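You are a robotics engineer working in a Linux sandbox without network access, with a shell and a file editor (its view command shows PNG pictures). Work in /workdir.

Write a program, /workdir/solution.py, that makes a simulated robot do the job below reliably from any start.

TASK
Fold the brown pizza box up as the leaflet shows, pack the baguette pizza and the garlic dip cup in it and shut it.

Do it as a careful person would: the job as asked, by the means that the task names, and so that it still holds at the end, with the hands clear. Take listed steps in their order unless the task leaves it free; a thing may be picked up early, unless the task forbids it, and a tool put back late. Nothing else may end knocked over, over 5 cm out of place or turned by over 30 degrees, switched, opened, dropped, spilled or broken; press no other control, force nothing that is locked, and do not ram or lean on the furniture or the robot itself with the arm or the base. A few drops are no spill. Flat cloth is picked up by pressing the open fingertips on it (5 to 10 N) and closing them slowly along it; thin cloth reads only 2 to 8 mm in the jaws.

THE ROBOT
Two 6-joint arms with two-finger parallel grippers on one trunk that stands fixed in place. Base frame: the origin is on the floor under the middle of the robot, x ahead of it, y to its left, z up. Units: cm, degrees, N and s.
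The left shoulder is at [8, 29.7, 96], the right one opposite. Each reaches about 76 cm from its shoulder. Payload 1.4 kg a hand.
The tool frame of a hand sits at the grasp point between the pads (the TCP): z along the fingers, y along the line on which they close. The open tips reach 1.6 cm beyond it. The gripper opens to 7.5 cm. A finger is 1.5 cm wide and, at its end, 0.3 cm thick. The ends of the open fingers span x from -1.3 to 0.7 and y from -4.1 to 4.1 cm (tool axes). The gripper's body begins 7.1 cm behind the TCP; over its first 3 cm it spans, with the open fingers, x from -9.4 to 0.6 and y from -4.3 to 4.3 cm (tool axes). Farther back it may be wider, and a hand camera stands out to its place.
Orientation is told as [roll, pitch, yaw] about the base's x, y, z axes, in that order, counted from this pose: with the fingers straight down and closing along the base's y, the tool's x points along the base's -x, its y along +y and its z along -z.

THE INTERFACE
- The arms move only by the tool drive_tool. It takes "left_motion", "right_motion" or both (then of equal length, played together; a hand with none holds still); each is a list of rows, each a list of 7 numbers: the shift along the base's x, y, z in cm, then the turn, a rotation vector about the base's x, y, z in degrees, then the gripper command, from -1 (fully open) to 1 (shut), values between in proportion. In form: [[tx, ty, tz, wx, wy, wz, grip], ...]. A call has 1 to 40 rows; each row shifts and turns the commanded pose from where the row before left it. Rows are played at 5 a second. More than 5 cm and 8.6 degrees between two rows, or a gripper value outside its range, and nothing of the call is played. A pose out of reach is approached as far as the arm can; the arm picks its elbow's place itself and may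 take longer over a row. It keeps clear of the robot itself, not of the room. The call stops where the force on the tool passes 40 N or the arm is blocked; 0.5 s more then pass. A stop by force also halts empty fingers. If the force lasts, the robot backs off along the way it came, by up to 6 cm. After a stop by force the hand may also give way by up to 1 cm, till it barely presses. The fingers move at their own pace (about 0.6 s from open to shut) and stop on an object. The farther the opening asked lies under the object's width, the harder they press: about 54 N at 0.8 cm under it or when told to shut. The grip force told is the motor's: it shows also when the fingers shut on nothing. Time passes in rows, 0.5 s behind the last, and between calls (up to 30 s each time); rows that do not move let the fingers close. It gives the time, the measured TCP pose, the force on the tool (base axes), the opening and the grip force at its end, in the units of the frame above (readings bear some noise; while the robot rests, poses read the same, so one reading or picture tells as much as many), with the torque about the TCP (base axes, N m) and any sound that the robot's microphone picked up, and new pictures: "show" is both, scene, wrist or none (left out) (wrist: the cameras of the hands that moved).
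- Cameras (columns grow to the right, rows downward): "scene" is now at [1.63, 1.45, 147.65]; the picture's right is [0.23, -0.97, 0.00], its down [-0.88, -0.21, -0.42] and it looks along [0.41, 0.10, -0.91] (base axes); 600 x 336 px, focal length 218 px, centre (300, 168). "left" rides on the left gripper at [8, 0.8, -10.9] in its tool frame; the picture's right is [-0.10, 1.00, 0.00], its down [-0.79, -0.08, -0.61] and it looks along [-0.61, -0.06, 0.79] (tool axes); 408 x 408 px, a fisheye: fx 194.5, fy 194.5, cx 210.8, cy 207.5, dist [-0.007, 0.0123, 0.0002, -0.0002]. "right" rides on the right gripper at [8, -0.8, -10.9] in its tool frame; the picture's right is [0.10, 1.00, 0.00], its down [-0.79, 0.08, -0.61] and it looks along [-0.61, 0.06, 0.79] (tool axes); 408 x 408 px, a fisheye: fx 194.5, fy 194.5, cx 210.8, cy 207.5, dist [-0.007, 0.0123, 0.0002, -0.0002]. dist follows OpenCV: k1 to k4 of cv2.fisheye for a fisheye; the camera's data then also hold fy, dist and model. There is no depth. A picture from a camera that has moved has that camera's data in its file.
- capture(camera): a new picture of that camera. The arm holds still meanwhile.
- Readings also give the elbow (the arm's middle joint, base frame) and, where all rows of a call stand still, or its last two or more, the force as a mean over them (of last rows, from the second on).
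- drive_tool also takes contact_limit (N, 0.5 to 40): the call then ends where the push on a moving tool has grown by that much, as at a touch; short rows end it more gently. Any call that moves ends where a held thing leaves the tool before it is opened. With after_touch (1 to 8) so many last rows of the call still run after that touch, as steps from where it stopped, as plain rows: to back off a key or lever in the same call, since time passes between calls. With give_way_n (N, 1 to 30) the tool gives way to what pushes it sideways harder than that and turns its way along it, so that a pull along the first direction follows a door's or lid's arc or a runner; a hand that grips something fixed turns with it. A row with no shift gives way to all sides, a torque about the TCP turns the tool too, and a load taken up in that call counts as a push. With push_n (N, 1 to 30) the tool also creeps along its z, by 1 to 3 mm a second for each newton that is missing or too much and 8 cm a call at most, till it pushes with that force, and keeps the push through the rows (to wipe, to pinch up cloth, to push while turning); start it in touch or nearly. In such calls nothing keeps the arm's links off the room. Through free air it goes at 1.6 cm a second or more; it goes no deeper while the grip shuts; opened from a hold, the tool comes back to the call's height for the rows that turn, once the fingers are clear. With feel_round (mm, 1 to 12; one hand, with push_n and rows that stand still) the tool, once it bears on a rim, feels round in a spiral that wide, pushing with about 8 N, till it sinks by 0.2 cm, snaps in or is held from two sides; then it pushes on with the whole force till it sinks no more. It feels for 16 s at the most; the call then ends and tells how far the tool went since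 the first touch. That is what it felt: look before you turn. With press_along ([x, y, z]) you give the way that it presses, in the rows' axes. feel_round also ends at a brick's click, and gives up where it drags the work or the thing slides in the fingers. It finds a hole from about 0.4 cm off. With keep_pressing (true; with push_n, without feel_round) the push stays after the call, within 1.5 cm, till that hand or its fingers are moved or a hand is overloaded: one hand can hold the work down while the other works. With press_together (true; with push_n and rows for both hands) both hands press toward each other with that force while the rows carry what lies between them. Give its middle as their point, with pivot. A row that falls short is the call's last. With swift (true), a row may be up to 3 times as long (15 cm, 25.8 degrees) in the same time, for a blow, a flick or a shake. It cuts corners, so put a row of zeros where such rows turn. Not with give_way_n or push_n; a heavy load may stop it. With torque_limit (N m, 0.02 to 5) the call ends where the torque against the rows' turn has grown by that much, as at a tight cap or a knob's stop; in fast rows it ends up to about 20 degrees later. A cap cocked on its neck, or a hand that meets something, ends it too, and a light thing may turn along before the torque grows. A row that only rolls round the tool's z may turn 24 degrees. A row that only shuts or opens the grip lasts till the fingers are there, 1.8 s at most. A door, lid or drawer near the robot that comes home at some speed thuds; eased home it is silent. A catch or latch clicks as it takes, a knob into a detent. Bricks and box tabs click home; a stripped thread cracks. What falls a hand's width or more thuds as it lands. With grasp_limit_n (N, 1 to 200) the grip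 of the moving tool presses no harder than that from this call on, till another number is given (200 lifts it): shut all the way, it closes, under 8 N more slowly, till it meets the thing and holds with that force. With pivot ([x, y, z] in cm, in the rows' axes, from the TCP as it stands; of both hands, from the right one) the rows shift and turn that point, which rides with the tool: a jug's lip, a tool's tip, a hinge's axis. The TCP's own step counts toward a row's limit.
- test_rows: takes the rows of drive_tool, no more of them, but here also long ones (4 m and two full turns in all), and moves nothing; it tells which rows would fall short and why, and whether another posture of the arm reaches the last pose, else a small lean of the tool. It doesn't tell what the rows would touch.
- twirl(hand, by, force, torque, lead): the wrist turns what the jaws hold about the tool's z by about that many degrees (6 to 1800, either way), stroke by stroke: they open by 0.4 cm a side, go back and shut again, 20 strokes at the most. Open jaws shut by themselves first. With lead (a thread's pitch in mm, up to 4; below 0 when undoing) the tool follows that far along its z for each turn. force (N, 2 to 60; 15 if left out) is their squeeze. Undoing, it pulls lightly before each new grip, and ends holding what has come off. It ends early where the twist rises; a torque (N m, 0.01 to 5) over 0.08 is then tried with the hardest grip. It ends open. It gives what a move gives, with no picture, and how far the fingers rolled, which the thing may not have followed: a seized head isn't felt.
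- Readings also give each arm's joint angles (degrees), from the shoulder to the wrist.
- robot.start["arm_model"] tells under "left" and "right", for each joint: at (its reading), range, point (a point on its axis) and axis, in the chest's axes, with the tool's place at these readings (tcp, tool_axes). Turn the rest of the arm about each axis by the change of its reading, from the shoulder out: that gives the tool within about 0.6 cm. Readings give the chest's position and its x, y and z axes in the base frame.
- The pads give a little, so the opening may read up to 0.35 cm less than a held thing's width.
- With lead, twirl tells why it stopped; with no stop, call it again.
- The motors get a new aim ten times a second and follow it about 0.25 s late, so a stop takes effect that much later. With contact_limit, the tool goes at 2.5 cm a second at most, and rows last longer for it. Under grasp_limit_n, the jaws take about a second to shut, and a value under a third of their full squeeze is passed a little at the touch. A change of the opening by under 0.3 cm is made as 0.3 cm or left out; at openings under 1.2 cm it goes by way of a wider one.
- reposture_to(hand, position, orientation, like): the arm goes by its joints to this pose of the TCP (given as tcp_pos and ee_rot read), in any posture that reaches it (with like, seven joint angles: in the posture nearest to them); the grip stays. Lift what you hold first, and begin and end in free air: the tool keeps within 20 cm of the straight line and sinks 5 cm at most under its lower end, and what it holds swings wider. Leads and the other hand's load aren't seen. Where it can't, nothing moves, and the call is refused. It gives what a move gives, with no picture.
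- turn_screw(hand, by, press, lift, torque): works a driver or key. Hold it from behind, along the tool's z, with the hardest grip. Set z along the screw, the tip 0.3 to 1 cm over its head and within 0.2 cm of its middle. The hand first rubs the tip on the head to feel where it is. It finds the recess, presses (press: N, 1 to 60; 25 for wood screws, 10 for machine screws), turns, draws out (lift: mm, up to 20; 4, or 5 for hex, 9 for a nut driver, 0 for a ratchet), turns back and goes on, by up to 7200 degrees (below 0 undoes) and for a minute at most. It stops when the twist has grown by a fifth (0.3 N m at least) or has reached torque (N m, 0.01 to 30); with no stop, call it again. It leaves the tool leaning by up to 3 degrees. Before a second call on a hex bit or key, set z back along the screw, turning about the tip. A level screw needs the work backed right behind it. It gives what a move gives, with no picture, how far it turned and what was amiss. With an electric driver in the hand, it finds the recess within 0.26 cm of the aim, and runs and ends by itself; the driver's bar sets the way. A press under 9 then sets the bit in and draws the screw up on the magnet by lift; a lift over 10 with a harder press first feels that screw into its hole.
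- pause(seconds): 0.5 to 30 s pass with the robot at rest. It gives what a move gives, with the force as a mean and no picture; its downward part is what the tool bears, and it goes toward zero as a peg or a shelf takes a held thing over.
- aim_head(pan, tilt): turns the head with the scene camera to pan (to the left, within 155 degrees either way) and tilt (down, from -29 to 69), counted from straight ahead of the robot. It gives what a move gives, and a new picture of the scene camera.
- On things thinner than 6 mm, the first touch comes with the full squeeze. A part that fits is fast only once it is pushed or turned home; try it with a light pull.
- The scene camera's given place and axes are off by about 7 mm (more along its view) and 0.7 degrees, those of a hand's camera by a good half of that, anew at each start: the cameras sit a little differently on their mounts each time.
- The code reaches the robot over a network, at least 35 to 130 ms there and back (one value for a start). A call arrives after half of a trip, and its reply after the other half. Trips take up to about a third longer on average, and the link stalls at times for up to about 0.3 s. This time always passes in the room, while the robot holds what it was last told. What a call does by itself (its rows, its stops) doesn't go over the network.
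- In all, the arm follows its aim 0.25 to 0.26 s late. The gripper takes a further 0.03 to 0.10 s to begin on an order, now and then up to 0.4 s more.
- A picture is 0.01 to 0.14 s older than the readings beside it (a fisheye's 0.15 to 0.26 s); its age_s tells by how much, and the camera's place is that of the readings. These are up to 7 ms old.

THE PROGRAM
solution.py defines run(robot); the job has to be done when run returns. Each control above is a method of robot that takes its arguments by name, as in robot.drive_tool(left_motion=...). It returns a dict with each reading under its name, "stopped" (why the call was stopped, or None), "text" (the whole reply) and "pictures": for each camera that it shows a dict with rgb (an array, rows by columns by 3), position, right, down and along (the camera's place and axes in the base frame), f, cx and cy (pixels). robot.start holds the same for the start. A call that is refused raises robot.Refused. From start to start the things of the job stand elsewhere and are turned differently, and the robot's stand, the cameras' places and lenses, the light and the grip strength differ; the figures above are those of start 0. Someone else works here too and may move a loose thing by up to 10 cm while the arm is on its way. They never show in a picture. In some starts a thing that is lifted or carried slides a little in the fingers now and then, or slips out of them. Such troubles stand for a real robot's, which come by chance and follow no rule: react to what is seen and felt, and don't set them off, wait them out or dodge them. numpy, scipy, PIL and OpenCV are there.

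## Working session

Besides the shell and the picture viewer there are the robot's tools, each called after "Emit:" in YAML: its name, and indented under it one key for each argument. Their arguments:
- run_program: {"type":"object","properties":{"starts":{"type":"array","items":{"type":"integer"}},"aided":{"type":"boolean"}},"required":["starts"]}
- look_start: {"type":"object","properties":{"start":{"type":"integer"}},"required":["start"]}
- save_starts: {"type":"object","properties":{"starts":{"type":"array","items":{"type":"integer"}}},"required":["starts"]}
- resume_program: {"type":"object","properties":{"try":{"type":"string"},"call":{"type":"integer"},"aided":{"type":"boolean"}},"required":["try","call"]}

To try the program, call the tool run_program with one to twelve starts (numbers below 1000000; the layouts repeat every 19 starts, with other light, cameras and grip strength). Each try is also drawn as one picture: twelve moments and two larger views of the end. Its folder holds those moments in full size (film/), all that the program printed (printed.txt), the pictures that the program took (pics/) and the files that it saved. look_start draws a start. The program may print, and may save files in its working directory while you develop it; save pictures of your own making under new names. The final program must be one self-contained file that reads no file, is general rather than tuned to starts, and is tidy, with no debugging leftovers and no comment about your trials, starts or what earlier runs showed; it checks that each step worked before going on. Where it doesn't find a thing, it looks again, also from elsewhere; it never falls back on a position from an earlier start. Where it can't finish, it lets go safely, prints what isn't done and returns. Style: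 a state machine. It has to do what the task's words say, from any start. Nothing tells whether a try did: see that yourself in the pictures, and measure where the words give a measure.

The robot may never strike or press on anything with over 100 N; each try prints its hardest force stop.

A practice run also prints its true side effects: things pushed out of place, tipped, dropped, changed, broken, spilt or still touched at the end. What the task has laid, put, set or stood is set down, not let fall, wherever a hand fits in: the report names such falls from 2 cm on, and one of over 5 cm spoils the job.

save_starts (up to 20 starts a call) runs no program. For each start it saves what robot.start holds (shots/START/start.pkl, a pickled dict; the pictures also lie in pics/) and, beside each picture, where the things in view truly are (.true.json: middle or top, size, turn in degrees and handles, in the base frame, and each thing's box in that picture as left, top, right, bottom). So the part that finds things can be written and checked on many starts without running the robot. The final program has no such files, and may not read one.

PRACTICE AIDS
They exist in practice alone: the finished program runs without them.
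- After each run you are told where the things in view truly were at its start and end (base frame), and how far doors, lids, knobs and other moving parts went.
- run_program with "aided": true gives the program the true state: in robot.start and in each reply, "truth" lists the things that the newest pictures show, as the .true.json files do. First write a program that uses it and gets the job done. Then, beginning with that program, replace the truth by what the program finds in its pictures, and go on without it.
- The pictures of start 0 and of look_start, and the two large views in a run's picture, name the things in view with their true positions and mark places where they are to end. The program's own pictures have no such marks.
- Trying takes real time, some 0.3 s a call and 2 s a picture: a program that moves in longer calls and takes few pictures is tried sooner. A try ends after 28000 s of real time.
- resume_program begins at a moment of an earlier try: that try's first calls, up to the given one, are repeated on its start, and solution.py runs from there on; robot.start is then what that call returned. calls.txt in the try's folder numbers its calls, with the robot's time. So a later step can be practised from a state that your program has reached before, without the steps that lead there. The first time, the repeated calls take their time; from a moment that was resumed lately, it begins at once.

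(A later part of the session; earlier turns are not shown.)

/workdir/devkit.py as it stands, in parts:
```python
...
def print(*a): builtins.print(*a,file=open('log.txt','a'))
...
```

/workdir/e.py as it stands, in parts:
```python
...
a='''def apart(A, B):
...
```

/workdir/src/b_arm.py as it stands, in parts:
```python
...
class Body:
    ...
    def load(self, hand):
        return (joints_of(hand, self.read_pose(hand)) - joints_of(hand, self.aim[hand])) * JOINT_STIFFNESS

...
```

```bash
cd /workdir && cat src/n_folder.py src/p_job.py; cat devkit.py r.py
```

```text
# ---------------------------------------------------------------- the steps of the folding

ROLLS = (0, -15, 15, -28, 28)


class Folder(Worker):
    """Plans and carries out each kind of fold."""

    def __init__(self, robot):
        super().__init__(robot)
        self.misses = Counter()  # strokes that left their flap as it was
        self.front_raised = False

    def bend_of(self, name):
        return sum(self.scene.angles[panel] for panel in FLAPS[name].panels)

    def plan_stroke(self, name, goal, least):
        flap, bend = FLAPS[name], self.bend_of(name)
        needed = .6 if bend > 65 and goal < 100 else 1
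        rolls = ROLLS[:1] if bend < 4.5 and len(flap.panels) == 1 else ROLLS  # only a level fingertip catches a flat edge
        strokes = [(Stroke(self.scene.box, flap, bend, goal, along, roll, flip, needed * effort), 3 * (1 - effort) + abs(roll) / 70 + abs(along) / 25)
                   for flip in (1, -1) for roll in rolls for along in (0, -flap.spread, flap.spread) for effort in (1, .92)]
        options = [Option(hand, stroke, cost + self.mover.way(hand, stroke.hover().pose) / 150 + .4 * self.misses[name, hand, stroke.choices[:3]])
                   for stroke, cost in strokes for hand in HANDS]
        return self.mover.choose(options, self.scene.obstacles(flap.panels + (EARS if name.startswith('side') else ())), least=least)

    def stroke(self, name, goal):
        """One stroke towards the overbend `goal`; gives the bend that it aimed at."""
        flap, body = FLAPS[name], self.body
        option = self.planned(lambda least: self.plan_stroke(name, goal, least))
        if not self.approach(option):
            return 0
        hand, stroke = option.hand, Stroke(self.scene.box, flap, option.move.bend, goal, *option.move.choices)
        body.move(hand, stroke.hover(), stroke.landing()[0], speed=2.5)
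        down = body.move(hand, *stroke.landing()[1:], speed=.6, wait=1)
        stroke.anchor(body.pose(hand), body.width(hand))
        if down and body.move(hand, *stroke.taking(), speed=.6, wait=4, grasp_limit_n=8):
            if stroke.bend < 30 and body.squeeze(hand) > 4:
                stroke.feel(body.pose(hand), body.width(hand))
            body.move(hand, *stroke.bending(), speed=1.3, spin=3.5, wait=25 if stroke.end > 135 else 3, grasp_limit_n=stroke.squeeze)
        body.move(hand, *stroke.leaving(), wait=1)
        self.sight.box_may_move(.3, 1)
        self.sight.expect(max(stroke.gain() / 2, 5), **{flap.panels[-1]: stroke.bend + .8 * stroke.gain()})
        for ear in EARS if name.startswith('side') and stroke.end > 100 else ():
            self.sight.may_bend(3 * (ear[-1] == name[-1]), **{ear: 1})
        self.inspect(flap.panels[-1], hands=[hand])
        self.misses[name, hand, stroke.choices[:3]] += self.bend_of(name) < stroke.bend + .3 * stroke.gain()
        return stroke.end

    def crease(self, name, wanted, goal):
        """Strokes a flap until it stays bent by `wanted`; `goal` is the overbend that should do it."""
        for _ in range(14):
            self.inspect(FLAPS[name].panels[-1])
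            before = self.bend_of(name)
            if before >= wanted:
                return
            if self.stroke(name, goal) >= goal and self.bend_of(name) > min(before + 2, wanted - 8):
                goal = min(goal + (wanted + 2 - self.bend_of(name)) / .58, 168)
        raise Setback('the %s does not stay bent' % name)

    def straighten(self, side):
        """Brings a side upright again that the work on its ears has pushed out."""
        for least in (84, 81, 79):
            self.inspect(side)
            if self.bend_of(side) < least:
                self.stroke(side, 92)

    # The ears

    def plan_ear(self, ear, end, least):
        scene, hand = self.scene, 'left' if ear[0] == 'b' else 'right'
        side, (away, home) = 'side' + ear[-1], self.own_side(hand)
        out = (1 if ear[-1] == '+' else -1) * scene.box[:3, 0]
        axes = [(R, cost + .3 * (R[:, 2] @ away > -.1)) for R, cost in free_axes([away, unit(away + out), out, home], (10, 20, 30))]
        room = scene.obstacles((ear, side)), scene.box_balls(set(PANELS) - {side}), least
        first = self.mover.choose([Option(hand, sweep, cost + 2 * sweep.tipping())
                                   for R, cost in axes for sweep in [EarSweep(scene, ear, 85, R, R)]], *room)
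        if first is None:
            return None
        R0 = first.move.R0
        turns = [np.degrees(Rotation.from_matrix(R @ R0.T).magnitude()) for R, _ in axes]
        whole = self.mover.choose([Option(hand, sweep, cost / 2 + by / 200 + sweep.touch(end)[3] / 3)
                                   for (R, cost), by in zip(axes, turns) if by < 110 for sweep in [EarSweep(scene, ear, end, R0, R)]], *room)
        spots = [(0, v if hand == 'right' else -v, CARD) for v in (4, 7)]
        hold = whole and self.plan_hold(other(hand), spots, -20 * Z, swept(whole), least)
        return hold and (whole, hold)

    def sweep_ear(self, ear, wanted, end):
        scene, body, sight, side = self.scene, self.body, self.sight, 'side' + ear[-1]
        for _ in range(5):
            self.inspect(ear, side, within=3)
            if scene.angles[ear] >= wanted:
                return
            if scene.angles[side] < 72:
                self.straighten(side)
            hand, planned, _ = self.set_up(lambda least: self.plan_ear(ear, end, least))
            sweep = EarSweep(scene, ear, end, planned.R0, planned.R1)
            if body.move(hand, *sweep.starting(), speed=1.2):
                body.move(hand, *sweep.ending(), speed=1.2, wait=10)
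            body.move(hand, *sweep.leaving(), wait=1)
            sight.box_may_move(.3, 1.5)
            sight.may_bend(5, **{side: 1})
            sight.expect(28, **{ear: 58})
            self.let_go()
            self.inspect(ear, side, within=3)
            if scene.angles[ear] > 50:
                end = min(end + (wanted + 4 - scene.angles[ear]) / .58, 172)
        raise Setback('an ear does not stay in')

    # The front wall

    def plan_ridge(self, avoid, least, shift=0., force=30.):
        """A press of the left hand on the front wall's top that keeps off the spheres `avoid`."""
        u, v = self.scene.box[:3, :2].T
        options = [Option('left', RidgePress(self.scene.box, R, along, shift, force), 2 * cost + (1 + R[:, 0] @ v))
                   for along in (7, 5) for R, cost in free_axes([v, unit(v + u)], (10, 20, 30)) if R[:, 0] @ v < -.7]
        return self.mover.choose(options, np.vstack([self.scene.obstacles(FRONT), avoid]), least=least)

    def plan_roll(self, least):
        scene = self.scene
        for u in (-5, -3):
            roll = self.mover.choose([Option('right', Roll(scene, u, roll), abs(roll + 20) / 70) for roll in (0, -15, -22, -28)],
                                     scene.obstacles(FRONT), least=least)
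            hold = roll and self.plan_hold('left', [(u / 2, 4, CARD), (u / 2, 7, CARD)], -26 * Z - 4 * scene.box[:3, 1], swept(roll), least)
            if hold and self.plan_ridge(taken_by('right', roll.move.pinching()) + [0, 0, 0, 1.8], least):
                return roll, hold
        return None

    def roll_over(self):
        """Raises the front wall and turns the inner wall down; the right hand is left holding the two together."""
        body = self.body
        hand, roll, _ = self.set_up(self.plan_roll)
        roll.box, self.front_raised = self.scene.box, True
        body.move(hand, roll.hover(), roll.landing()[0])
        body.move(hand, *roll.landing()[1:], speed=.7, wait=2)
        body.move(hand, *roll.raising(), speed=1, spin=3, wait=1)
        over, stalls = roll.over, 0
        while over < 140 and stalls < 5:
            goals = [roll.turning(o, min(o / 10, 8) + 3.5 * stalls) for o in np.linspace(over, over + 22, 3)[1:]]
            body.move(hand, *goals, speed=.8, spin=3, wait=2, grasp_limit_n=20)
            over, before = roll.turned(body.pose(hand), body.width(hand)), over
            stalls += over < before + 5
        if over > 115:
            self.pinch_wall(hand, roll)
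        self.holding[hand] = roll
        self.mover.busy.add(hand)
        self.sight.box_may_move(.4, 1.5)
        if not .5 < body.width(hand) < 1.5:
            self.let_go([hand])
            raise Setback('the inner wall does not roll over')
        self.let_go(['left'])
        self.sight.expect(1.5, **{'front': 89.5, 'top': 78, 'inner': 102, 'fear+': 90, 'fear-': 90, 'side+': 89, 'side-': 89})

    def pinch_wall(self, hand, roll):
        """Shuts the jaws on the two walls: hard if the tabs scrape along the floor, but in the end so lightly that they can sink."""
        body = self.body
        if body.width(hand) > 1.6:
            body.move(hand, roll.straddling(), speed=.6, spin=3, wait=4)
        for squeeze in (14, 22, 30, 36, 42):
            body.move(hand, roll.pinching(), speed=.4, spin=3, wait=6, grasp_limit_n=squeeze)
            if body.width(hand) < 1.15:
                break
        if body.squeeze(hand) > 17:
            body.move(hand, roll.pinching(opening=.4), wait=3)
        body.move(hand, roll.pinching(8), wait=6, grasp_limit_n=14)

    def press_tabs(self):
        """Presses on the wall's top until both tabs have clicked into their slots."""
        for shift, force in ((0, 25), (0, 31), (.35, 31), (-.35, 31), (0, 34), (.7, 31), (-.7, 31)):
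            press = self.body.clicks < 2 and self.plan_ridge(NOTHING, -.5, shift, force)
            if press:
                with suppress(Setback):
                    if self.hold(press):
                        self.body.pause(1 if self.body.clicks > 1 else 6)
                self.let_go(['left'])
        if self.body.clicks < 2:
            raise Setback('the tabs do not click')

    def find_front(self):
        """Measures the front wall after it has been let go unlocked."""
        self.sight.expect(22, front=45, inner=55)
        self.sight.expect(2, top=35)
        for ear in FRONT[3:]:
            self.sight.may_bend(6, **{ear: 1})
        self.inspect('front', 'inner', within=4)

    # The back wall

    def plan_lid(self, least):
        scene, lift = self.scene, None
        obstacles = scene.obstacles(LID)
        if scene.opened() < LidPush.LOWEST:
            lift = self.mover.choose([Option('left', LidLift(scene, top, roll, flip), abs(roll) / 100 + (80 - top) / 30)
                                      for top in (80, 70, 60) for roll in (*ROLLS, 38, -38) for flip in (1, -1)], obstacles, least=least)
            if lift is None:
                return None
        push = self.mover.choose([Option('left', LidPush(scene, 106, u, rolls, 1), cost + abs(u) / 20)
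                                  for u in (0, 3, -3) for rolls, cost in LidPush.ROLLS], obstacles, least=least)
        hold = push and self.plan_hold('right', [(0, -2, CARD), (3, -2, CARD), (0, -4, CARD), (3, -4.5, CARD)], -20 * Z,
                                       np.vstack([scene.lid_balls(90, 100, 110), swept(lift or push), swept(push)]), least, (20, 35, 45))
        return hold and self.plan_shut(least) and (lift or push, hold)

    def lift_lid(self):
        """Bends the back wall and the lid up past upright; they then stay raised at a slant."""
        scene, body, sight = self.scene, self.body, self.sight
        for _ in range(5):
            hand, move, _ = self.set_up(self.plan_lid)
            move.box = scene.box
            if isinstance(move, LidLift):
                body.move(hand, move.hover(), move.goal(0, 4.), speed=1.5, wait=1)
                body.move(hand, move.goal(0, 0.), wait=6, grasp_limit_n=20)
                body.move(hand, *move.lifting(), spin=5, wait=8)
                body.move(hand, *move.lowering(), spin=5, wait=1)
                body.move(hand, *move.leaving())
                sight.expect(3, back=14, lid=5)
            else:
                body.move(hand, *move.pushing(), spin=5, wait=15)
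                body.move(hand, *move.leaving(38), speed=3, wait=1)
                sight.expect(3, back=28, lid=7)
            sight.box_may_move(.3, 1.5)
            sight.may_bend(8, back=1, lid=.2)
            sight.may_bend(3, flap=1)
            self.let_go()
            self.inspect('back', 'lid', within=3)
            if isinstance(move, LidPush) and scene.opened() > LidShut.LOWEST:
                return
        raise Setback('the lid does not stay up')

    # Shutting

    def plan_shut(self, least):
        scene = self.scene
        for u in (3.5, -3.5):
            shut = self.mover.choose([Option('left', LidShut(scene, u, rolls, 1), cost) for rolls, cost in LidPush.ROLLS],
                                     np.vstack([scene.food_balls(), scene.clutter]), least=least)
            hold = shut and self.plan_hold('right', [(-2.1 * u, -9., 4.65)], -12 * Z,
                                           np.vstack([scene.lid_balls(130, 145, 160), swept(shut)]), least, (40, 50, 58), FRONT)
            if hold:
                return shut, hold
        return None

    def shut_lid(self):
        body = self.body
        hand, shut, _ = self.set_up(self.plan_shut)
        shut.box = self.scene.box
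        body.move(hand, *shut.pushing(), spin=5, wait=3)
        body.move(hand, *shut.reaching(), speed=1, spin=4, wait=1, grasp_limit_n=12)
        body.move(hand, *shut.bending(), speed=1, spin=4, wait=2)
        body.move(hand, *shut.entering(), speed=1, spin=4, wait=2)
        self.let_go()
        body.move(hand, *shut.closing(), speed=.6, spin=4, wait=45)
        body.move(hand, shut.pressing(0), shut.pressing(0, 1.5), speed=.4)
        body.move(hand, shut.pressing(0, 6), wait=1)
        self.sight.box_may_move(.7, 3)
        self.sight.expect(2, back=89, lid=90, flap=86)
        self.sight.may_bend(20, lid=1, back=.2)

    # Packing

    def inside(self, name):
        """Tells whether the food lies on the box's floor, clear of the walls."""
        spine = place(inverse(self.scene.box), np.c_[Layout.spine(name, self.scene.food[name]), np.zeros(5)])
        return abs(spine[:, :2] - [0, .2]).max() + FOOD[name].width / 2 < 8.3

    def berths(self, name):
        """Places in the box for a food, each with its cost. The baguette has most room aslant, off the middle."""
        if name == 'baguette':
            spots = [(*(side * np.clip(room, 0, 3) * [1 if yaw > 90 else -1, 1]), yaw, .8 * max(-room.min(), 0))
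                     for yaw in (0, 22, 45, 68, 90, 112, 135, 158) for side in (1, -1)
                     for room in [4.4 - 4.9 * abs(np.array([cos(yaw), sin(yaw)]))]]
        else:
            taken = place(inverse(self.scene.box), np.c_[Layout.spine('baguette', self.scene.food['baguette']), np.zeros(5)])
            spots = [(u, v, 0, max(7.8 - room, 0) / 3 + np.hypot(u, v) / 20) for u in np.linspace(-4.3, 4.3, 5) for v in np.linspace(-4.3, 4.3, 5)
                     for room in [cdist([(u, v + .4)], taken[:, :2]).min()] if room > 6.1]
        return [(self.scene.box @ frame(turn(Z, yaw), [u, v + .4, CARD]), cost) for u, v, yaw, cost in sorted(spots, key=lambda spot: spot[3])]


# ---------------------------------------------------------------- the job

HOME = np.array([40., 15, 2])  # x, y and yaw of the box where both arms reach all its folds
HEAD_VIEWS = ((10, 58), (-10, 55), (28, 52))
STEPS = ('survey', 'make_room', 'raise_sides', 'fold_ears', 'roll_front', 'crease_lid', 'raise_back', 'pack', 'shut')
MOST_SETBACKS = 7  # in one step


class Job(Folder):
    """The state machine. Each state does what is still missing of its step, checks it, and names the next state."""

    def work(self, state=STEPS[0]):
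        setbacks = Counter()
        while state != 'done':
            if state in STEPS:
                self.step = state
            try:
                state = getattr(self, state)()
            except (Setback, self.body.robot.Refused) as trouble:
                print('%s: %s' % (self.step, trouble))
                setbacks[self.step] += 1
                if setbacks[self.step] > MOST_SETBACKS:
                    break
                state = 'recover'
        self.withdraw()
        print('The box is folded, packed and shut.' if state == 'done' else 'Not done: ' + ', '.join(STEPS[STEPS.index(self.step):]))

    def recover(self):
        """Clears the view, finds the box and the food again, and goes back to the step that was broken off."""
        self.withdraw()
        self.sight.box_may_move(1, 3)
        for pan, tilt in HEAD_VIEWS:
            self.body.aim_head(pan, tilt)
            shot = self.sight.shoot('scene')
            if self.sight.observe(shot) or self.sight.find(shot):
                self.spot_food(shot)
                break
        return self.step

    def survey(self):
        for hand in HANDS:
            self.mover.park(hand)
        for pan, tilt in HEAD_VIEWS:
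            self.body.aim_head(pan, tilt)
            shot = self.sight.shoot('scene')
            if self.sight.find(shot):
                break
        else:
            raise Setback('the box is not in sight')
        self.spot_food(shot)
        map_bench(self.sight, shot)
        for hand, v in zip(HANDS, (10, -2)):
            for azimuth, slant, yaw in ((0, 10, 0), (45, 25, 50), (-45, 25, -50), (180, 15, 0)):
                sights = [(slanted(azimuth, slant), 0)] + [(slanted(a, s), .2 + s / 200) for a in (-40, 0, 40) for s in (20, 40)]
                if self.view([hand], place(self.scene.box, [0, v, 0]), 28, sights, (yaw - 25, yaw, yaw + 25)):
                    self.look(hand)
            self.mover.park(hand)
        shot = self.look('scene')
        if shot is None:
            raise Setback('the box is not in sight')
        self.spot_food(shot)
        map_bench(self.sight, shot)
        return 'make_room'

    def make_room(self):
        for name in set(FOOD) - set(self.scene.food):
            self.find_closely(name)
        stations = Layout(self.scene).stations(HOME)
        if not stations:
            raise Setback('there is no room to work in')
        self.slide(stations[0])
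        return 'raise_sides'

    def raise_sides(self):
        for name in ('side+', 'side-'):
            self.crease(name, 84.5, 152)
        return 'fold_ears'

    def fold_ears(self):
        for ear in EARS:
            self.sweep_ear(ear, *((70, 143) if ear[0] == 'f' else (76, 150)))
        for name in ('side+', 'side-'):
            self.straighten(name)
        return 'roll_front'

    def roll_front(self):
        if self.front_raised:
            self.find_front()
        if self.scene.angles['front'] < Roll.RAISED:
            self.crease('inner', 13, 60)
        self.roll_over()
        self.press_tabs()
        self.let_go()
        self.sight.lock(**dict(zip(FRONT + ('side+', 'side-'), (89.4, 86, 93, 89.5, 89.5, 89, 89))))
        return 'crease_lid'

    def crease_lid(self):
        for name in ('wing+', 'wing-'):
            self.crease(name, 86, 154)
        self.crease('flap', 61, 122)
        return 'raise_back'

    def raise_back(self):
        self.lift_lid()
        return 'pack'

    def pack(self):
        for _ in range(7):
            for name in FOOD:
                self.find_closely(name)
                if not self.inside(name):
                    self.scene.packed.discard(name)
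                    self.bring(name, self.berths(name))
                    break
                self.scene.packed.add(name)
            else:
                return 'shut'
        raise Setback('the food does not lie well in the box')

    def shut(self):
        for _ in range(4):
            self.inspect('lid', 'back', within=2.5)
            if self.scene.opened() > 175:
                return 'done'
            self.shut_lid()
        raise Setback('the lid does not stay shut')


def run(robot):
    Job(robot).work()

# ---- dev only
import pickle, os, builtins, time
def print(*a): builtins.print(*a,file=open('log.txt','a'))
f2=lambda a,n=2: ' '.join(f'{x:.{n}f}' for x in np.ravel(a))
SHORT={'left side':'side-','right side':'side+','left front ear':'fear-','right front ear':'fear+','left back ear':'bear-','right back ear':'bear+','front wall':'front','wall top':'top','inner wall':'inner','back wall':'back','lid':'lid','left lid wing':'wing-','right lid wing':'wing+','lid flap':'flap'}
class Spy:
    """wraps the robot: counts calls, keeps truth, prints oddities"""
    def __init__(s,robot,n=0):
        s.r=robot; s.n=n; s.Refused=robot.Refused; s.start=robot.start; s.ang={}; s.T={}; s.t=0; s.take(robot.start)
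    def take(s,r):
        t=r.get('truth') or []; s.t=r.get('t',s.t)
        if isinstance(t,dict): t=t['things']
        for a in t:
            n=a['name'].replace('brown pizza box ',''); s.T[n]=a
            if n in SHORT: s.ang[SHORT[n]]=a['now']
    def box(s):
        b=s.T.get('brown pizza box')
        return frame(turn(Z,b['yaw']),[*b['centre'][:2],74]) if b else np.eye(4)
    def __getattr__(s,k):
        f=getattr(s.r,k)
        def g(**a):
            B=s.box(); r=f(**a); s.n+=1; s.take(r); d=step_between(B,s.box())
            if np.hypot(*d[:2])>.4 or abs(d[5])>2: print(f'  #{s.n} box moved',f2(d[[0,1,5]],1))
            for l in r.get('text','').split('\n'):
                if k!='capture' and l and not l.startswith(('t:','left_','right_','chest','head','left joints','right joints','stops so','picture')): print(f'  #{s.n} !',l[:110])
            return r
        return g
SPY=None
_observe=Sight.observe
def observe(self,shot,*a,**k):
    before=self.state.copy(),self.doubt.copy(),dict(self.postures); t=time.time()
    ok=_observe(self,shot,*a,**k); s=SPY
    if s is None: return ok
    v=shot.view
    if KEEP: pickle.dump(dict(pic=v.lens,camera=v.camera,rest=shot[1:],before=before,after=self.state.copy(),mounts=self.mounts,ang=dict(s.ang),T=dict(s.T),food=dict(self.scene.food)),open(f'shot_{s.n:04d}.pkl','wb'))
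    d=step_between(s.box(),self.scene.box)
    off=' '.join(f'{n}={self.scene.angles[n]:.0f}/{s.ang[n]:.0f}~{self.spread(n):.0f}' for n in s.ang if abs(self.scene.angles[n]-s.ang[n])>3)
    if VERBOSE or not ok or off!=getattr(self,'off',''): print(f'  #{s.n} see {v.camera[0]} {"ok" if ok else "NO"} {self.last[0]} {self.last[1]:.2f}',f2(d[[0,1,2,5]],1) if s.T else '',off)
    self.off=off
    return ok
Sight.observe=observe; KEEP=True; VERBOSE=True
def state(keys=None):
    s=SPY; old=vars(s).get('old',{}); s.old=dict(s.ang)
    keys=keys.split() if keys else [k for k,v in s.ang.items() if abs(v-old.get(k,0))>1.5]
    return f"#{s.n} "+' '.join(f'{k}={s.ang[k]:.0f}' for k in keys)
def wrap(cls,name,before=None,after=None):
    f=getattr(cls,name)
    def g(self,*a,**k):
        if before: before(self,*a,**k)
        r=f(self,*a,**k)
        if after: after(self,r,*a,**k)
        return r
    setattr(cls,name,g)
def xyy(T): return f2([T[0,3],T[1,3],atan(T[1,0],T[0,0])],1)
wrap(Worker,'slide',lambda s,st: print('SLIDE',xyy(s.scene.box),'->',xyy(st)),lambda s,r,st: print('  slid',xyy(s.scene.box)))
wrap(Worker,'plan_slide',None,lambda s,r,st: print('  slide from',xyy(s.scene.box),r and (r.hand,f2(r.move.grip[:2,3],0),f2(r.move.grip[:3,1],1),f2(r.move.grip[:3,2],1))))
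def foodtruth(n):
    t=SPY.T.get({'cup':'garlic dip cup','baguette':'baguette pizza'}[n]); return f2([*t['centre'],t['yaw'],t['tilt']],1) if t else ''
wrap(Worker,'pick',lambda s,h,n,c: print('CARRY',h,n,xyy(c.start),'->',xyy(c.end),'true',foodtruth(n)))
wrap(Worker,'see_food',None,lambda s,r,h,n,**k: print(f'  #{SPY.n} food',n,k or '',r is not None and xyy(r),'true',foodtruth(n)))
wrap(Worker,'check_held',lambda s,h,n: print(f'  #{SPY.n} held',h,s.body.width(h),s.body.squeeze(h),f2(s.body.pose(h)[:3,2],1),'true',foodtruth(n)))
wrap(Stroke,'anchor',None,lambda s,r,p,w: print(f'STROKE #{SPY.n} t{SPY.t:.0f} from {s.bend:.0f} end {s.end:.0f}',f2(s.choices,1),f'inset {s.inset:.2f} z {s.tip[2]-s.crease[2]:.2f} skew {s.skew:.1f}'))
wrap(Stroke,'feel',None,lambda s,r,p,w: print(f'  felt {s.inset:.2f}'))
wrap(Stroke,'gain',lambda s: vars(s).get('told') or (print('  ->',state()),setattr(s,'told',1)))
def save(tag,job):
    body=job.body; r,rd=body.robot,body.reading; body.robot=body.reading=None
    class P(pickle.Pickler):
        def reducer_override(self,o):
            if isinstance(o,type) and o.__name__ in globals() and globals()[o.__name__] is o: return eval,('__import__("builtins").CLASSES["%s"]'%o.__name__,)
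            return NotImplemented
    P(open(f'state_{SPY.n}.pkl','wb')).dump((SPY.n,SPY.ang,SPY.T,tag,job)); body.robot,body.reading=r,rd
    print(f'=== {tag} at #{SPY.n} t={SPY.t:.0f}',state())
def begin(robot,run=None):
    global SPY,JOB
    SPY=Spy(robot); builtins.CLASSES=globals()
    if robot.start['t']==0: JOB=Job(SPY); return JOB,'survey'
    def miss(r):
        j=pickle.load(open(f'/workdir/runs/{r[0]}/state_{r[1]}.pkl','rb'))[4]
        return sum(np.linalg.norm(j.body.aim[h][:3,3]-robot.start[h+'_tcp_pos']) for h in HANDS)+abs(float([l.split()[1] for l in open(f'/workdir/runs/{r[0]}/calls.txt') if l.split()[0]==str(r[1])][0])-robot.start['t'])/5
    if isinstance(run,list): run=min(run,key=miss)
    SPY.n,SPY.ang,SPY.T,tag,JOB=pickle.load(open(f'/workdir/runs/{run[0]}/state_{run[1]}.pkl','rb')); SPY.take(SPY.start)
    vars(JOB).setdefault("misses",Counter()); JOB.body.robot,JOB.body.reading=SPY,SPY.start; vars(JOB.scene).setdefault('packed',set(getattr(JOB,'packed',())))
    return JOB,tag
class Until(Exception): pass
def go(robot,until,run=None):
    job,st=begin(robot,run)
    def after(s,r):
        save(r,s)
        if r==until!='done': raise Until
    for n in STEPS+('recover',): wrap(Job,n,None,after)
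    try: job.work(st); print('END',f't={SPY.t:.0f}',state(' '.join(SPY.ang)))
    except Until: pass
    except Exception as e: oops(e); return None
    return job
def away(): SPY.aim_head(pan=150,tilt=-25)
def oops(e):
    import traceback
    print('CRASH',repr(e),' < '.join(f'{f.name}: {f.line[:70]}' for f in traceback.extract_tb(e.__traceback__)[::-1][:3]))
wrap(Folder,'sweep_ear',None,lambda s,r,e,*a: print('EAR',e,state()))
import re
ROLLING=[0]
wrap(Folder,'roll_over',lambda s: ROLLING.__setitem__(0,1))
wrap(Folder,'press_tabs',None,lambda s,r: ROLLING.__setitem__(0,0))
def _tell(b,r,h,*a,**k):
    if ROLLING[0] and JOB.holding and JOB.step=='roll_front':
        T=inverse(SPY.box())@b.pose(h)
        print('   R',h[0],re.sub('[a-z+-]+=','',state('front top inner')),'|',re.sub(r'#\S+|[a-z+-]+=','',state('side+ side- fear+ fear-')),'tip',f2(place(T,[0,0,TIP]),1),'lean',f2(atan(T[1,2],-T[2,2]),0),'w',b.width(h),b.squeeze(h),'F',f2(b.force(h),0),'c',b.clicks)
wrap(Body,'_play',None,_tell)
wrap(Folder,'plan_ridge',None,lambda s,r,av,l,*a: l<0 and print('  RIDGE',a,r and r.move.spot[0]))
_hold=Worker.hold
def hold(self,o):
    try: return _hold(self,o)
    except Setback as e: print('  hold:',e); raise
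Worker.hold=hold
VERBOSE=False
def run(robot):
    go(robot,'done')
```

```bash
cd /workdir && cp -r src old/src_084 && cat off.py && grep -h -B1 "food .* {'held'" runs/084_*/log.txt | grep -c "see" ; grep -h -B1 "food .* {'held'" runs/084_*/log.txt | grep "see" | cut -c1-120 | head -40; grep -c "food .* {'held'" runs/084_*/log.txt; grep -h " NO " runs/084_*/log.txt | wc -l
```

```text
import glob,sys,time,json,pickle
exec(''.join(open(f).read() for f in sorted(glob.glob('src/*.py'))))
f2=lambda a,n=2: ' '.join(f'{x:.{n}f}' for x in np.ravel(a))
class R:
    start=pickle.load(open('shots/0/start.pkl','rb'))
def load(f,when='after'):
    d=pickle.load(open(f,'rb')); b=Body(R); sc=Scene(); S=Sight(b,sc); S.mounts=d['mounts']
    S.state,S.doubt,S.postures=d['before']; sc.food=d['food']
    if when=='after': S.state=d['after']
    S._publish(); return S,Shot(View(d['camera'],d['pic']),*d['rest']),d
def grid(ims,cols,name='view/a.png'):
    H=max(i.shape[0] for i in ims);W=max(i.shape[1] for i in ims)
    ims=[np.pad(np.uint8(i),((0,H-i.shape[0]+2),(0,W-i.shape[1]+2),(0,0))) for i in ims]
    while len(ims)%cols: ims.append(ims[0]*0)
    cv2.imwrite(name,np.vstack([np.hstack(ims[i:i+cols]) for i in range(0,len(ims),cols)])[...,::-1])
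def overlay(S,sh,d,state=None,scale=2.2,half=110,at=None):
    state=S.state if state is None else state
    panel,_,outer,px,nm=S._edges(sh,state); im=d['pic']['rgb']; im=np.clip(im*(215/np.percentile(im,90)),0,255).astype(np.uint8)
    c=np.int32(sh.view.project(S.camera(sh,state),place(S._box(state),at))) if at is not None else np.array([210,125])
    c=np.clip(c,half,np.array(im.shape[1::-1])-half); o=c-half
    im=cv2.resize(im[o[1]:o[1]+2*half,o[0]:o[0]+2*half],None,fx=scale,fy=scale,interpolation=cv2.INTER_CUBIC)
    for p,k in zip(px,outer): cv2.circle(im,tuple(np.int32((p-o+.5)*scale)),1,(0,0,255) if k else (255,0,0),-1)
    return np.ascontiguousarray(im[::-1,::-1]) if sh.view.camera!='scene' else im
def with_truth(S,d):
    x=S.state.copy()
    for n,a in d['ang'].items(): x[4+HINGES.index(n)]=a
    return x
def state(f):
    import builtins; builtins.CLASSES=globals()
    n,ang,T,tag,job=pickle.load(open(f,'rb')); job.body.reading=R.start; vars(job.scene).setdefault('packed',set(getattr(job,'packed',()))); return job
def why(job,hand,goals,obstacles):
    arm=job.body.arms[hand]; out=[]
    for g in goals:
        free=arm.command(g.pose); loaded=free if g.force is None else arm.command(g.pose,g.force,g.at); q=joints_of(hand,g.pose)
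        hp,ap=arm_balls(hand,q,g.width); B=np.vstack([hp,ap]); bulky=B[B[:,3]>1]
        out.append(f'[L{min(leeway(free),leeway(loaded)):.0f} b{abs(loaded-free).max():.0f} o{gap(B,obstacles):.1f} t{(bulky[:,2]-bulky[:,3]).min()-job.scene.table:.1f}]')
    return ' '.join(out)
def failed(k):
    job=Job(R); v,x=pickle.load(open(f'/tmp/fail{k}.pkl','rb')); job.sight.state=x; job.sight._publish(); vars(job.scene).update(v); return job
8
  #32 see r NO 3 3.00 0.7 -0.2 -0.2 0.1 
  #561 see r ok 171 0.97 -0.4 0.1 -0.0 0.8 top=86/81~0 inner=93/98~0 lid=7/4~1
  #577 see r ok 142 0.97 -0.3 0.1 -0.0 0.9 top=86/81~0 inner=93/98~0 lid=7/4~1
  #569 see l NO 0 0.00 -7.9 -13.3 -0.2 -26.6 lid=5/1~1 top=86/82~0 flap=61/64~2 inner=93/97~0
  #584 see r NO 1 0.01 -8.8 -14.2 -0.2 -31.6 lid=5/1~1 top=86/82~0 flap=61/64~3 inner=93/97~0
  #575 see r ok 183 0.86 0.1 -0.3 -0.3 0.2 inner=93/98~0 top=86/81~0
  #512 see r ok 191 0.95 -0.1 -0.6 -0.2 -0.9 flap=63/66~2 lid=4/-0~2 back=34/38~1
  #527 see r ok 226 0.92 -0.1 -0.5 -0.2 -0.8 
runs/084_start59/log.txt:3
runs/084_start60/log.txt:2
runs/084_start61/log.txt:3
runs/084_start62/log.txt:3
runs/084_start63/log.txt:3
runs/084_start64/log.txt:3
runs/084_start65/log.txt:2
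runs/084_start66/log.txt:3
runs/084_start67/log.txt:2
runs/084_start68/log.txt:3
runs/084_start69/log.txt:1
runs/084_start70/log.txt:3
141
```

```bash
cd /workdir && cat mock.py; cat mock2.py | head -60
```

```text
# offline smoke test: ideal arm, no pictures.  mock.py until layouts...
import sys
exec(open('off.py').read())
NAMES={'baguette':'baguette pizza','cup':'garlic dip cup'}
xyy=lambda T: f2([T[0,3],T[1,3],atan(T[1,0],T[0,0])],0)
class Mock:
    class Refused(Exception): pass
    def __init__(s,k):
        s.start=pickle.load(open(f'shots/{k}/start.pkl','rb')); s.r=dict(s.start,stopped=None,text='heard: click, click'); s.t=0; s.n=0; s.P={}
    def aim_head(s,**a): return dict(s.r)
    def pause(s,seconds): s.t+=seconds; return dict(s.r)
    def capture(s,camera): return s.start
    def drive_tool(s,**a):
        s.n+=1
        for h in HANDS:
            rows=a.get(h+'_motion')
            if rows is None: continue
            assert 1<=len(rows)<=40
            T=s.P.get(h,frame(Rotation.from_euler('xyz',s.r[h+'_ee_rot'],degrees=True).as_matrix()@FINGERS_DOWN,s.r[h+'_tcp_pos']))
            for r in rows:
                assert np.linalg.norm(r[:3])<5 and np.linalg.norm(r[3:6])<8.6 and abs(r[6])<=1
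                T=frame(Rotation.from_rotvec(r[3:6],degrees=True).as_matrix()@T[:3,:3],T[:3,3]+r[:3])
            s.P[h]=T; s.r[h+'_tcp_pos']=list(T[:3,3]); s.r[h+'_ee_rot']=list(Rotation.from_matrix(T[:3,:3]@FINGERS_DOWN).as_euler('xyz',degrees=True))
            s.r[h+'_gripper_width']=(1-rows[-1][6])*OPEN/2; n=len(rows)
        s.t+=n/5+.7
        return dict(s.r)
real_find=find_food
def trial(k,until):
    global find_food
    m=Mock(k); job=Job(m); S,sc=job.sight,job.scene; find_food=real_find
    f=glob.glob(f'runs/*_start{k}/shot_0004.pkl')
    if f: S0,sh,d=load(f[-1]); S.state=S0.state.copy(); S._publish()
    else: sh=S.shoot('scene'); S.find(sh)
    T={t['name']:t for f in glob.glob(f'shots/{k}/pics/*.true.json') for t in json.load(open(f))['things']}
    for n,N in NAMES.items():
        if N in T: sc.food[n]=frame(turn(Z,T[N]['yaw']*(n!='cup')),[*T[N]['centre'][:2],sc.table])
    for n in FOOD:
        p=real_find(S,sh,n,sc.table)
        if p is not None: sc.food[n]=p
    map_bench(S,sh); out=[f'{k}: edge {sc.front_edge} {sc.right_edge}']
    def observe(shot,**a): m.t+=.3; S.doubt=np.diag(np.minimum(np.diag(S.doubt),1)); return True
    S.observe=observe; S.shoot=lambda c: c; S.camera=lambda shot,state=None: frame(np.eye(3),[45,0,140]); job.spot_food=lambda s: None; find_food=lambda s,shot,n,foot,near=None,**k: sc.food.get(n)
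    job.recover=None; job.check_held=lambda h,n: None
    def slide(st,f=job.slide): out.append('slide>'+xyy(st)); f(st)
    def carry(n,p,f=job.bring): out.append(n[:3]+' '+xyy(sc.food[n])+f' ({len(p)})'); f(n,p); out[-1]+='>'+xyy(sc.food[n])
    job.slide,job.bring=slide,carry
    Stroke.anchor=lambda *a: None
    def pw(h,roll,f=job.pinch_wall): f(h,roll); job.body.reading[h+'_gripper_width']=m.r[h+'_gripper_width']=.9; job.body.clicks=-4; out.append(f'roll {roll.u} {roll.roll}')
    job.pinch_wall=pw
    if 'patch_mock' in globals(): patch_mock(job,m,out)
    st='make_room'; t=time.time()
    try:
        for h in HANDS: job.mover.park(h)
        for _ in range(25):
            if st in (until,'done'): break
            st=getattr(job,st)()
    except Setback as e:
        out.append(f'SETBACK in {st}: {e}'); pickle.dump((vars(sc),S.state),open(f'/tmp/fail{k}.pkl','wb'))
    if os.environ.get('DRAW'): draw(job,k)
    print(' | '.join(out),f'[{m.n} calls {m.t:.0f}s cpu {time.time()-t:.0f}s]',flush=True)
import os
ims=[]
def draw(job,k):
    sc=job.scene; im=np.full((280,440,3),255,np.uint8); q=lambda x,y:(int((70-y)*4),int((85-x)*4))
    cv2.line(im,q(sc.front_edge,80),q(sc.front_edge,sc.right_edge),(255,0,0)); cv2.line(im,q(85,sc.right_edge),q(sc.front_edge,sc.right_edge),(255,0,0))
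    for b in np.vstack([sc.clutter[sc.clutter[:,2]<sc.table+2],sc.food_balls()]): cv2.circle(im,q(*b[:2]),int(4*b[3]),(0,0,255))
    for p in place(sc.box,sc.box_points()): cv2.circle(im,q(*p[:2]),1,(200,120,0))
    cv2.putText(im,str(k),(4,16),0,.6,(0,0,0),2); ims.append(im); grid(list(ims),3)
if os.path.exists('mock2.py'): exec(open('mock2.py').read())
for k in sys.argv[2:]: trial(int(k),sys.argv[1])
def patch_mock(job,m,out):
    def expect(spread,f=job.sight.expect,**a):
        if len(a)==1 and list(a)[0][1:4]=='ear': a={k:80 for k in a}; f(1,**{'side'+list(a)[0][-1]:80})
        f(spread,**a)
    job.sight.expect=expect
    Stroke.gain=lambda s: (6 if s.end<100 and s.bend>70 else max(.6*(s.end-11)-s.bend,0))/.8
    Roll.turned=lambda s,t,w: setattr(s,'o',getattr(s,'o',38)+22) or s.o
    def hold(option,f=job.hold):
        try: return f(option)
        except Setback as e:
            if 'slipped' in str(e): return True
            raise
    job.hold=hold
```

```bash
cd /workdir && cat > t.py <<'EOF'
import glob,pickle,re
for d in sorted(glob.glob('runs/08[2-4]_*')+glob.glob('runs/076_*')):
    try: L=open(d+'/log.txt').read()
    except: continue
    if 'roll_front: ' not in L: continue
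    last=None; out=[]
    for f in sorted(glob.glob(d+'/shot_*.pkl')):
        s=pickle.load(open(f,'rb')); a=s['ang']
        if 'front' not in a: continue
        k=tuple(round(a[n]) for n in ('front','top','inner'))
        if k[0]>10 and (last is None or max(abs(x-y) for x,y in zip(k,last))>6): out.append(f"{f[-8:-4]}{s['camera'][0]}:{k}"); last=k
    print(d[5:],' '.join(out))
EOF
python3 t.py; grep -n "roll_front: " runs/084_*/log.txt
```

```text
076_start19 0332s:(52, 56, 40) 0362s:(90, 70, 108) 0396l:(89, 81, 98)
076_start21 0319s:(52, 56, 36) 0347s:(90, 76, 103)
076_start22 0373s:(52, 52, 64) 0453s:(90, 70, 108) 0465r:(52, 51, 64) 0476l:(90, 71, 109) 0505l:(90, 79, 102)
076_start29 0390s:(52, 56, 37) 0420s:(90, 70, 108) 0475l:(90, 79, 101)
076_start32 0318s:(52, 56, 39) 0346s:(90, 70, 108) 0372s:(52, 54, 65) 0408s:(90, 70, 108) 0433s:(52, 54, 65) 0469s:(90, 74, 105)
076_start53 0356s:(52, 56, 49) 0378l:(90, 71, 109) 0386l:(89, 82, 98)
076_start54 0330s:(52, 57, 37) 0358s:(90, 70, 108) 0397s:(89, 83, 96)
076_start55 0320s:(52, 56, 37) 0347s:(90, 70, 108) 0363l:(52, 54, 63) 0381s:(90, 75, 104)
076_start56 0342s:(52, 56, 38) 0370s:(90, 77, 102)
084_start60 0372l:(90, 71, 110) 0480l:(90, 78, 101)
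runs/084_start60/log.txt:185:roll_front: the tabs do not click
runs/084_start60/log.txt:201:roll_front: the box does not stay in its place
runs/084_start64/log.txt:121:roll_front: the inner wall does not roll over
runs/084_start65/log.txt:99:roll_front: the inner wall does not roll over
runs/084_start67/log.txt:123:roll_front: the inner wall does not roll overTraceback (most recent call last):
  File "/workdir/t.py", line 10, in <module>
    k=tuple(round(a[n]) for n in ('front','top','inner'))
  File "/workdir/t.py", line 10, in <genexpr>
    k=tuple(round(a[n]) for n in ('front','top','inner'))
                  ~^^^
KeyError: 'inner'
```

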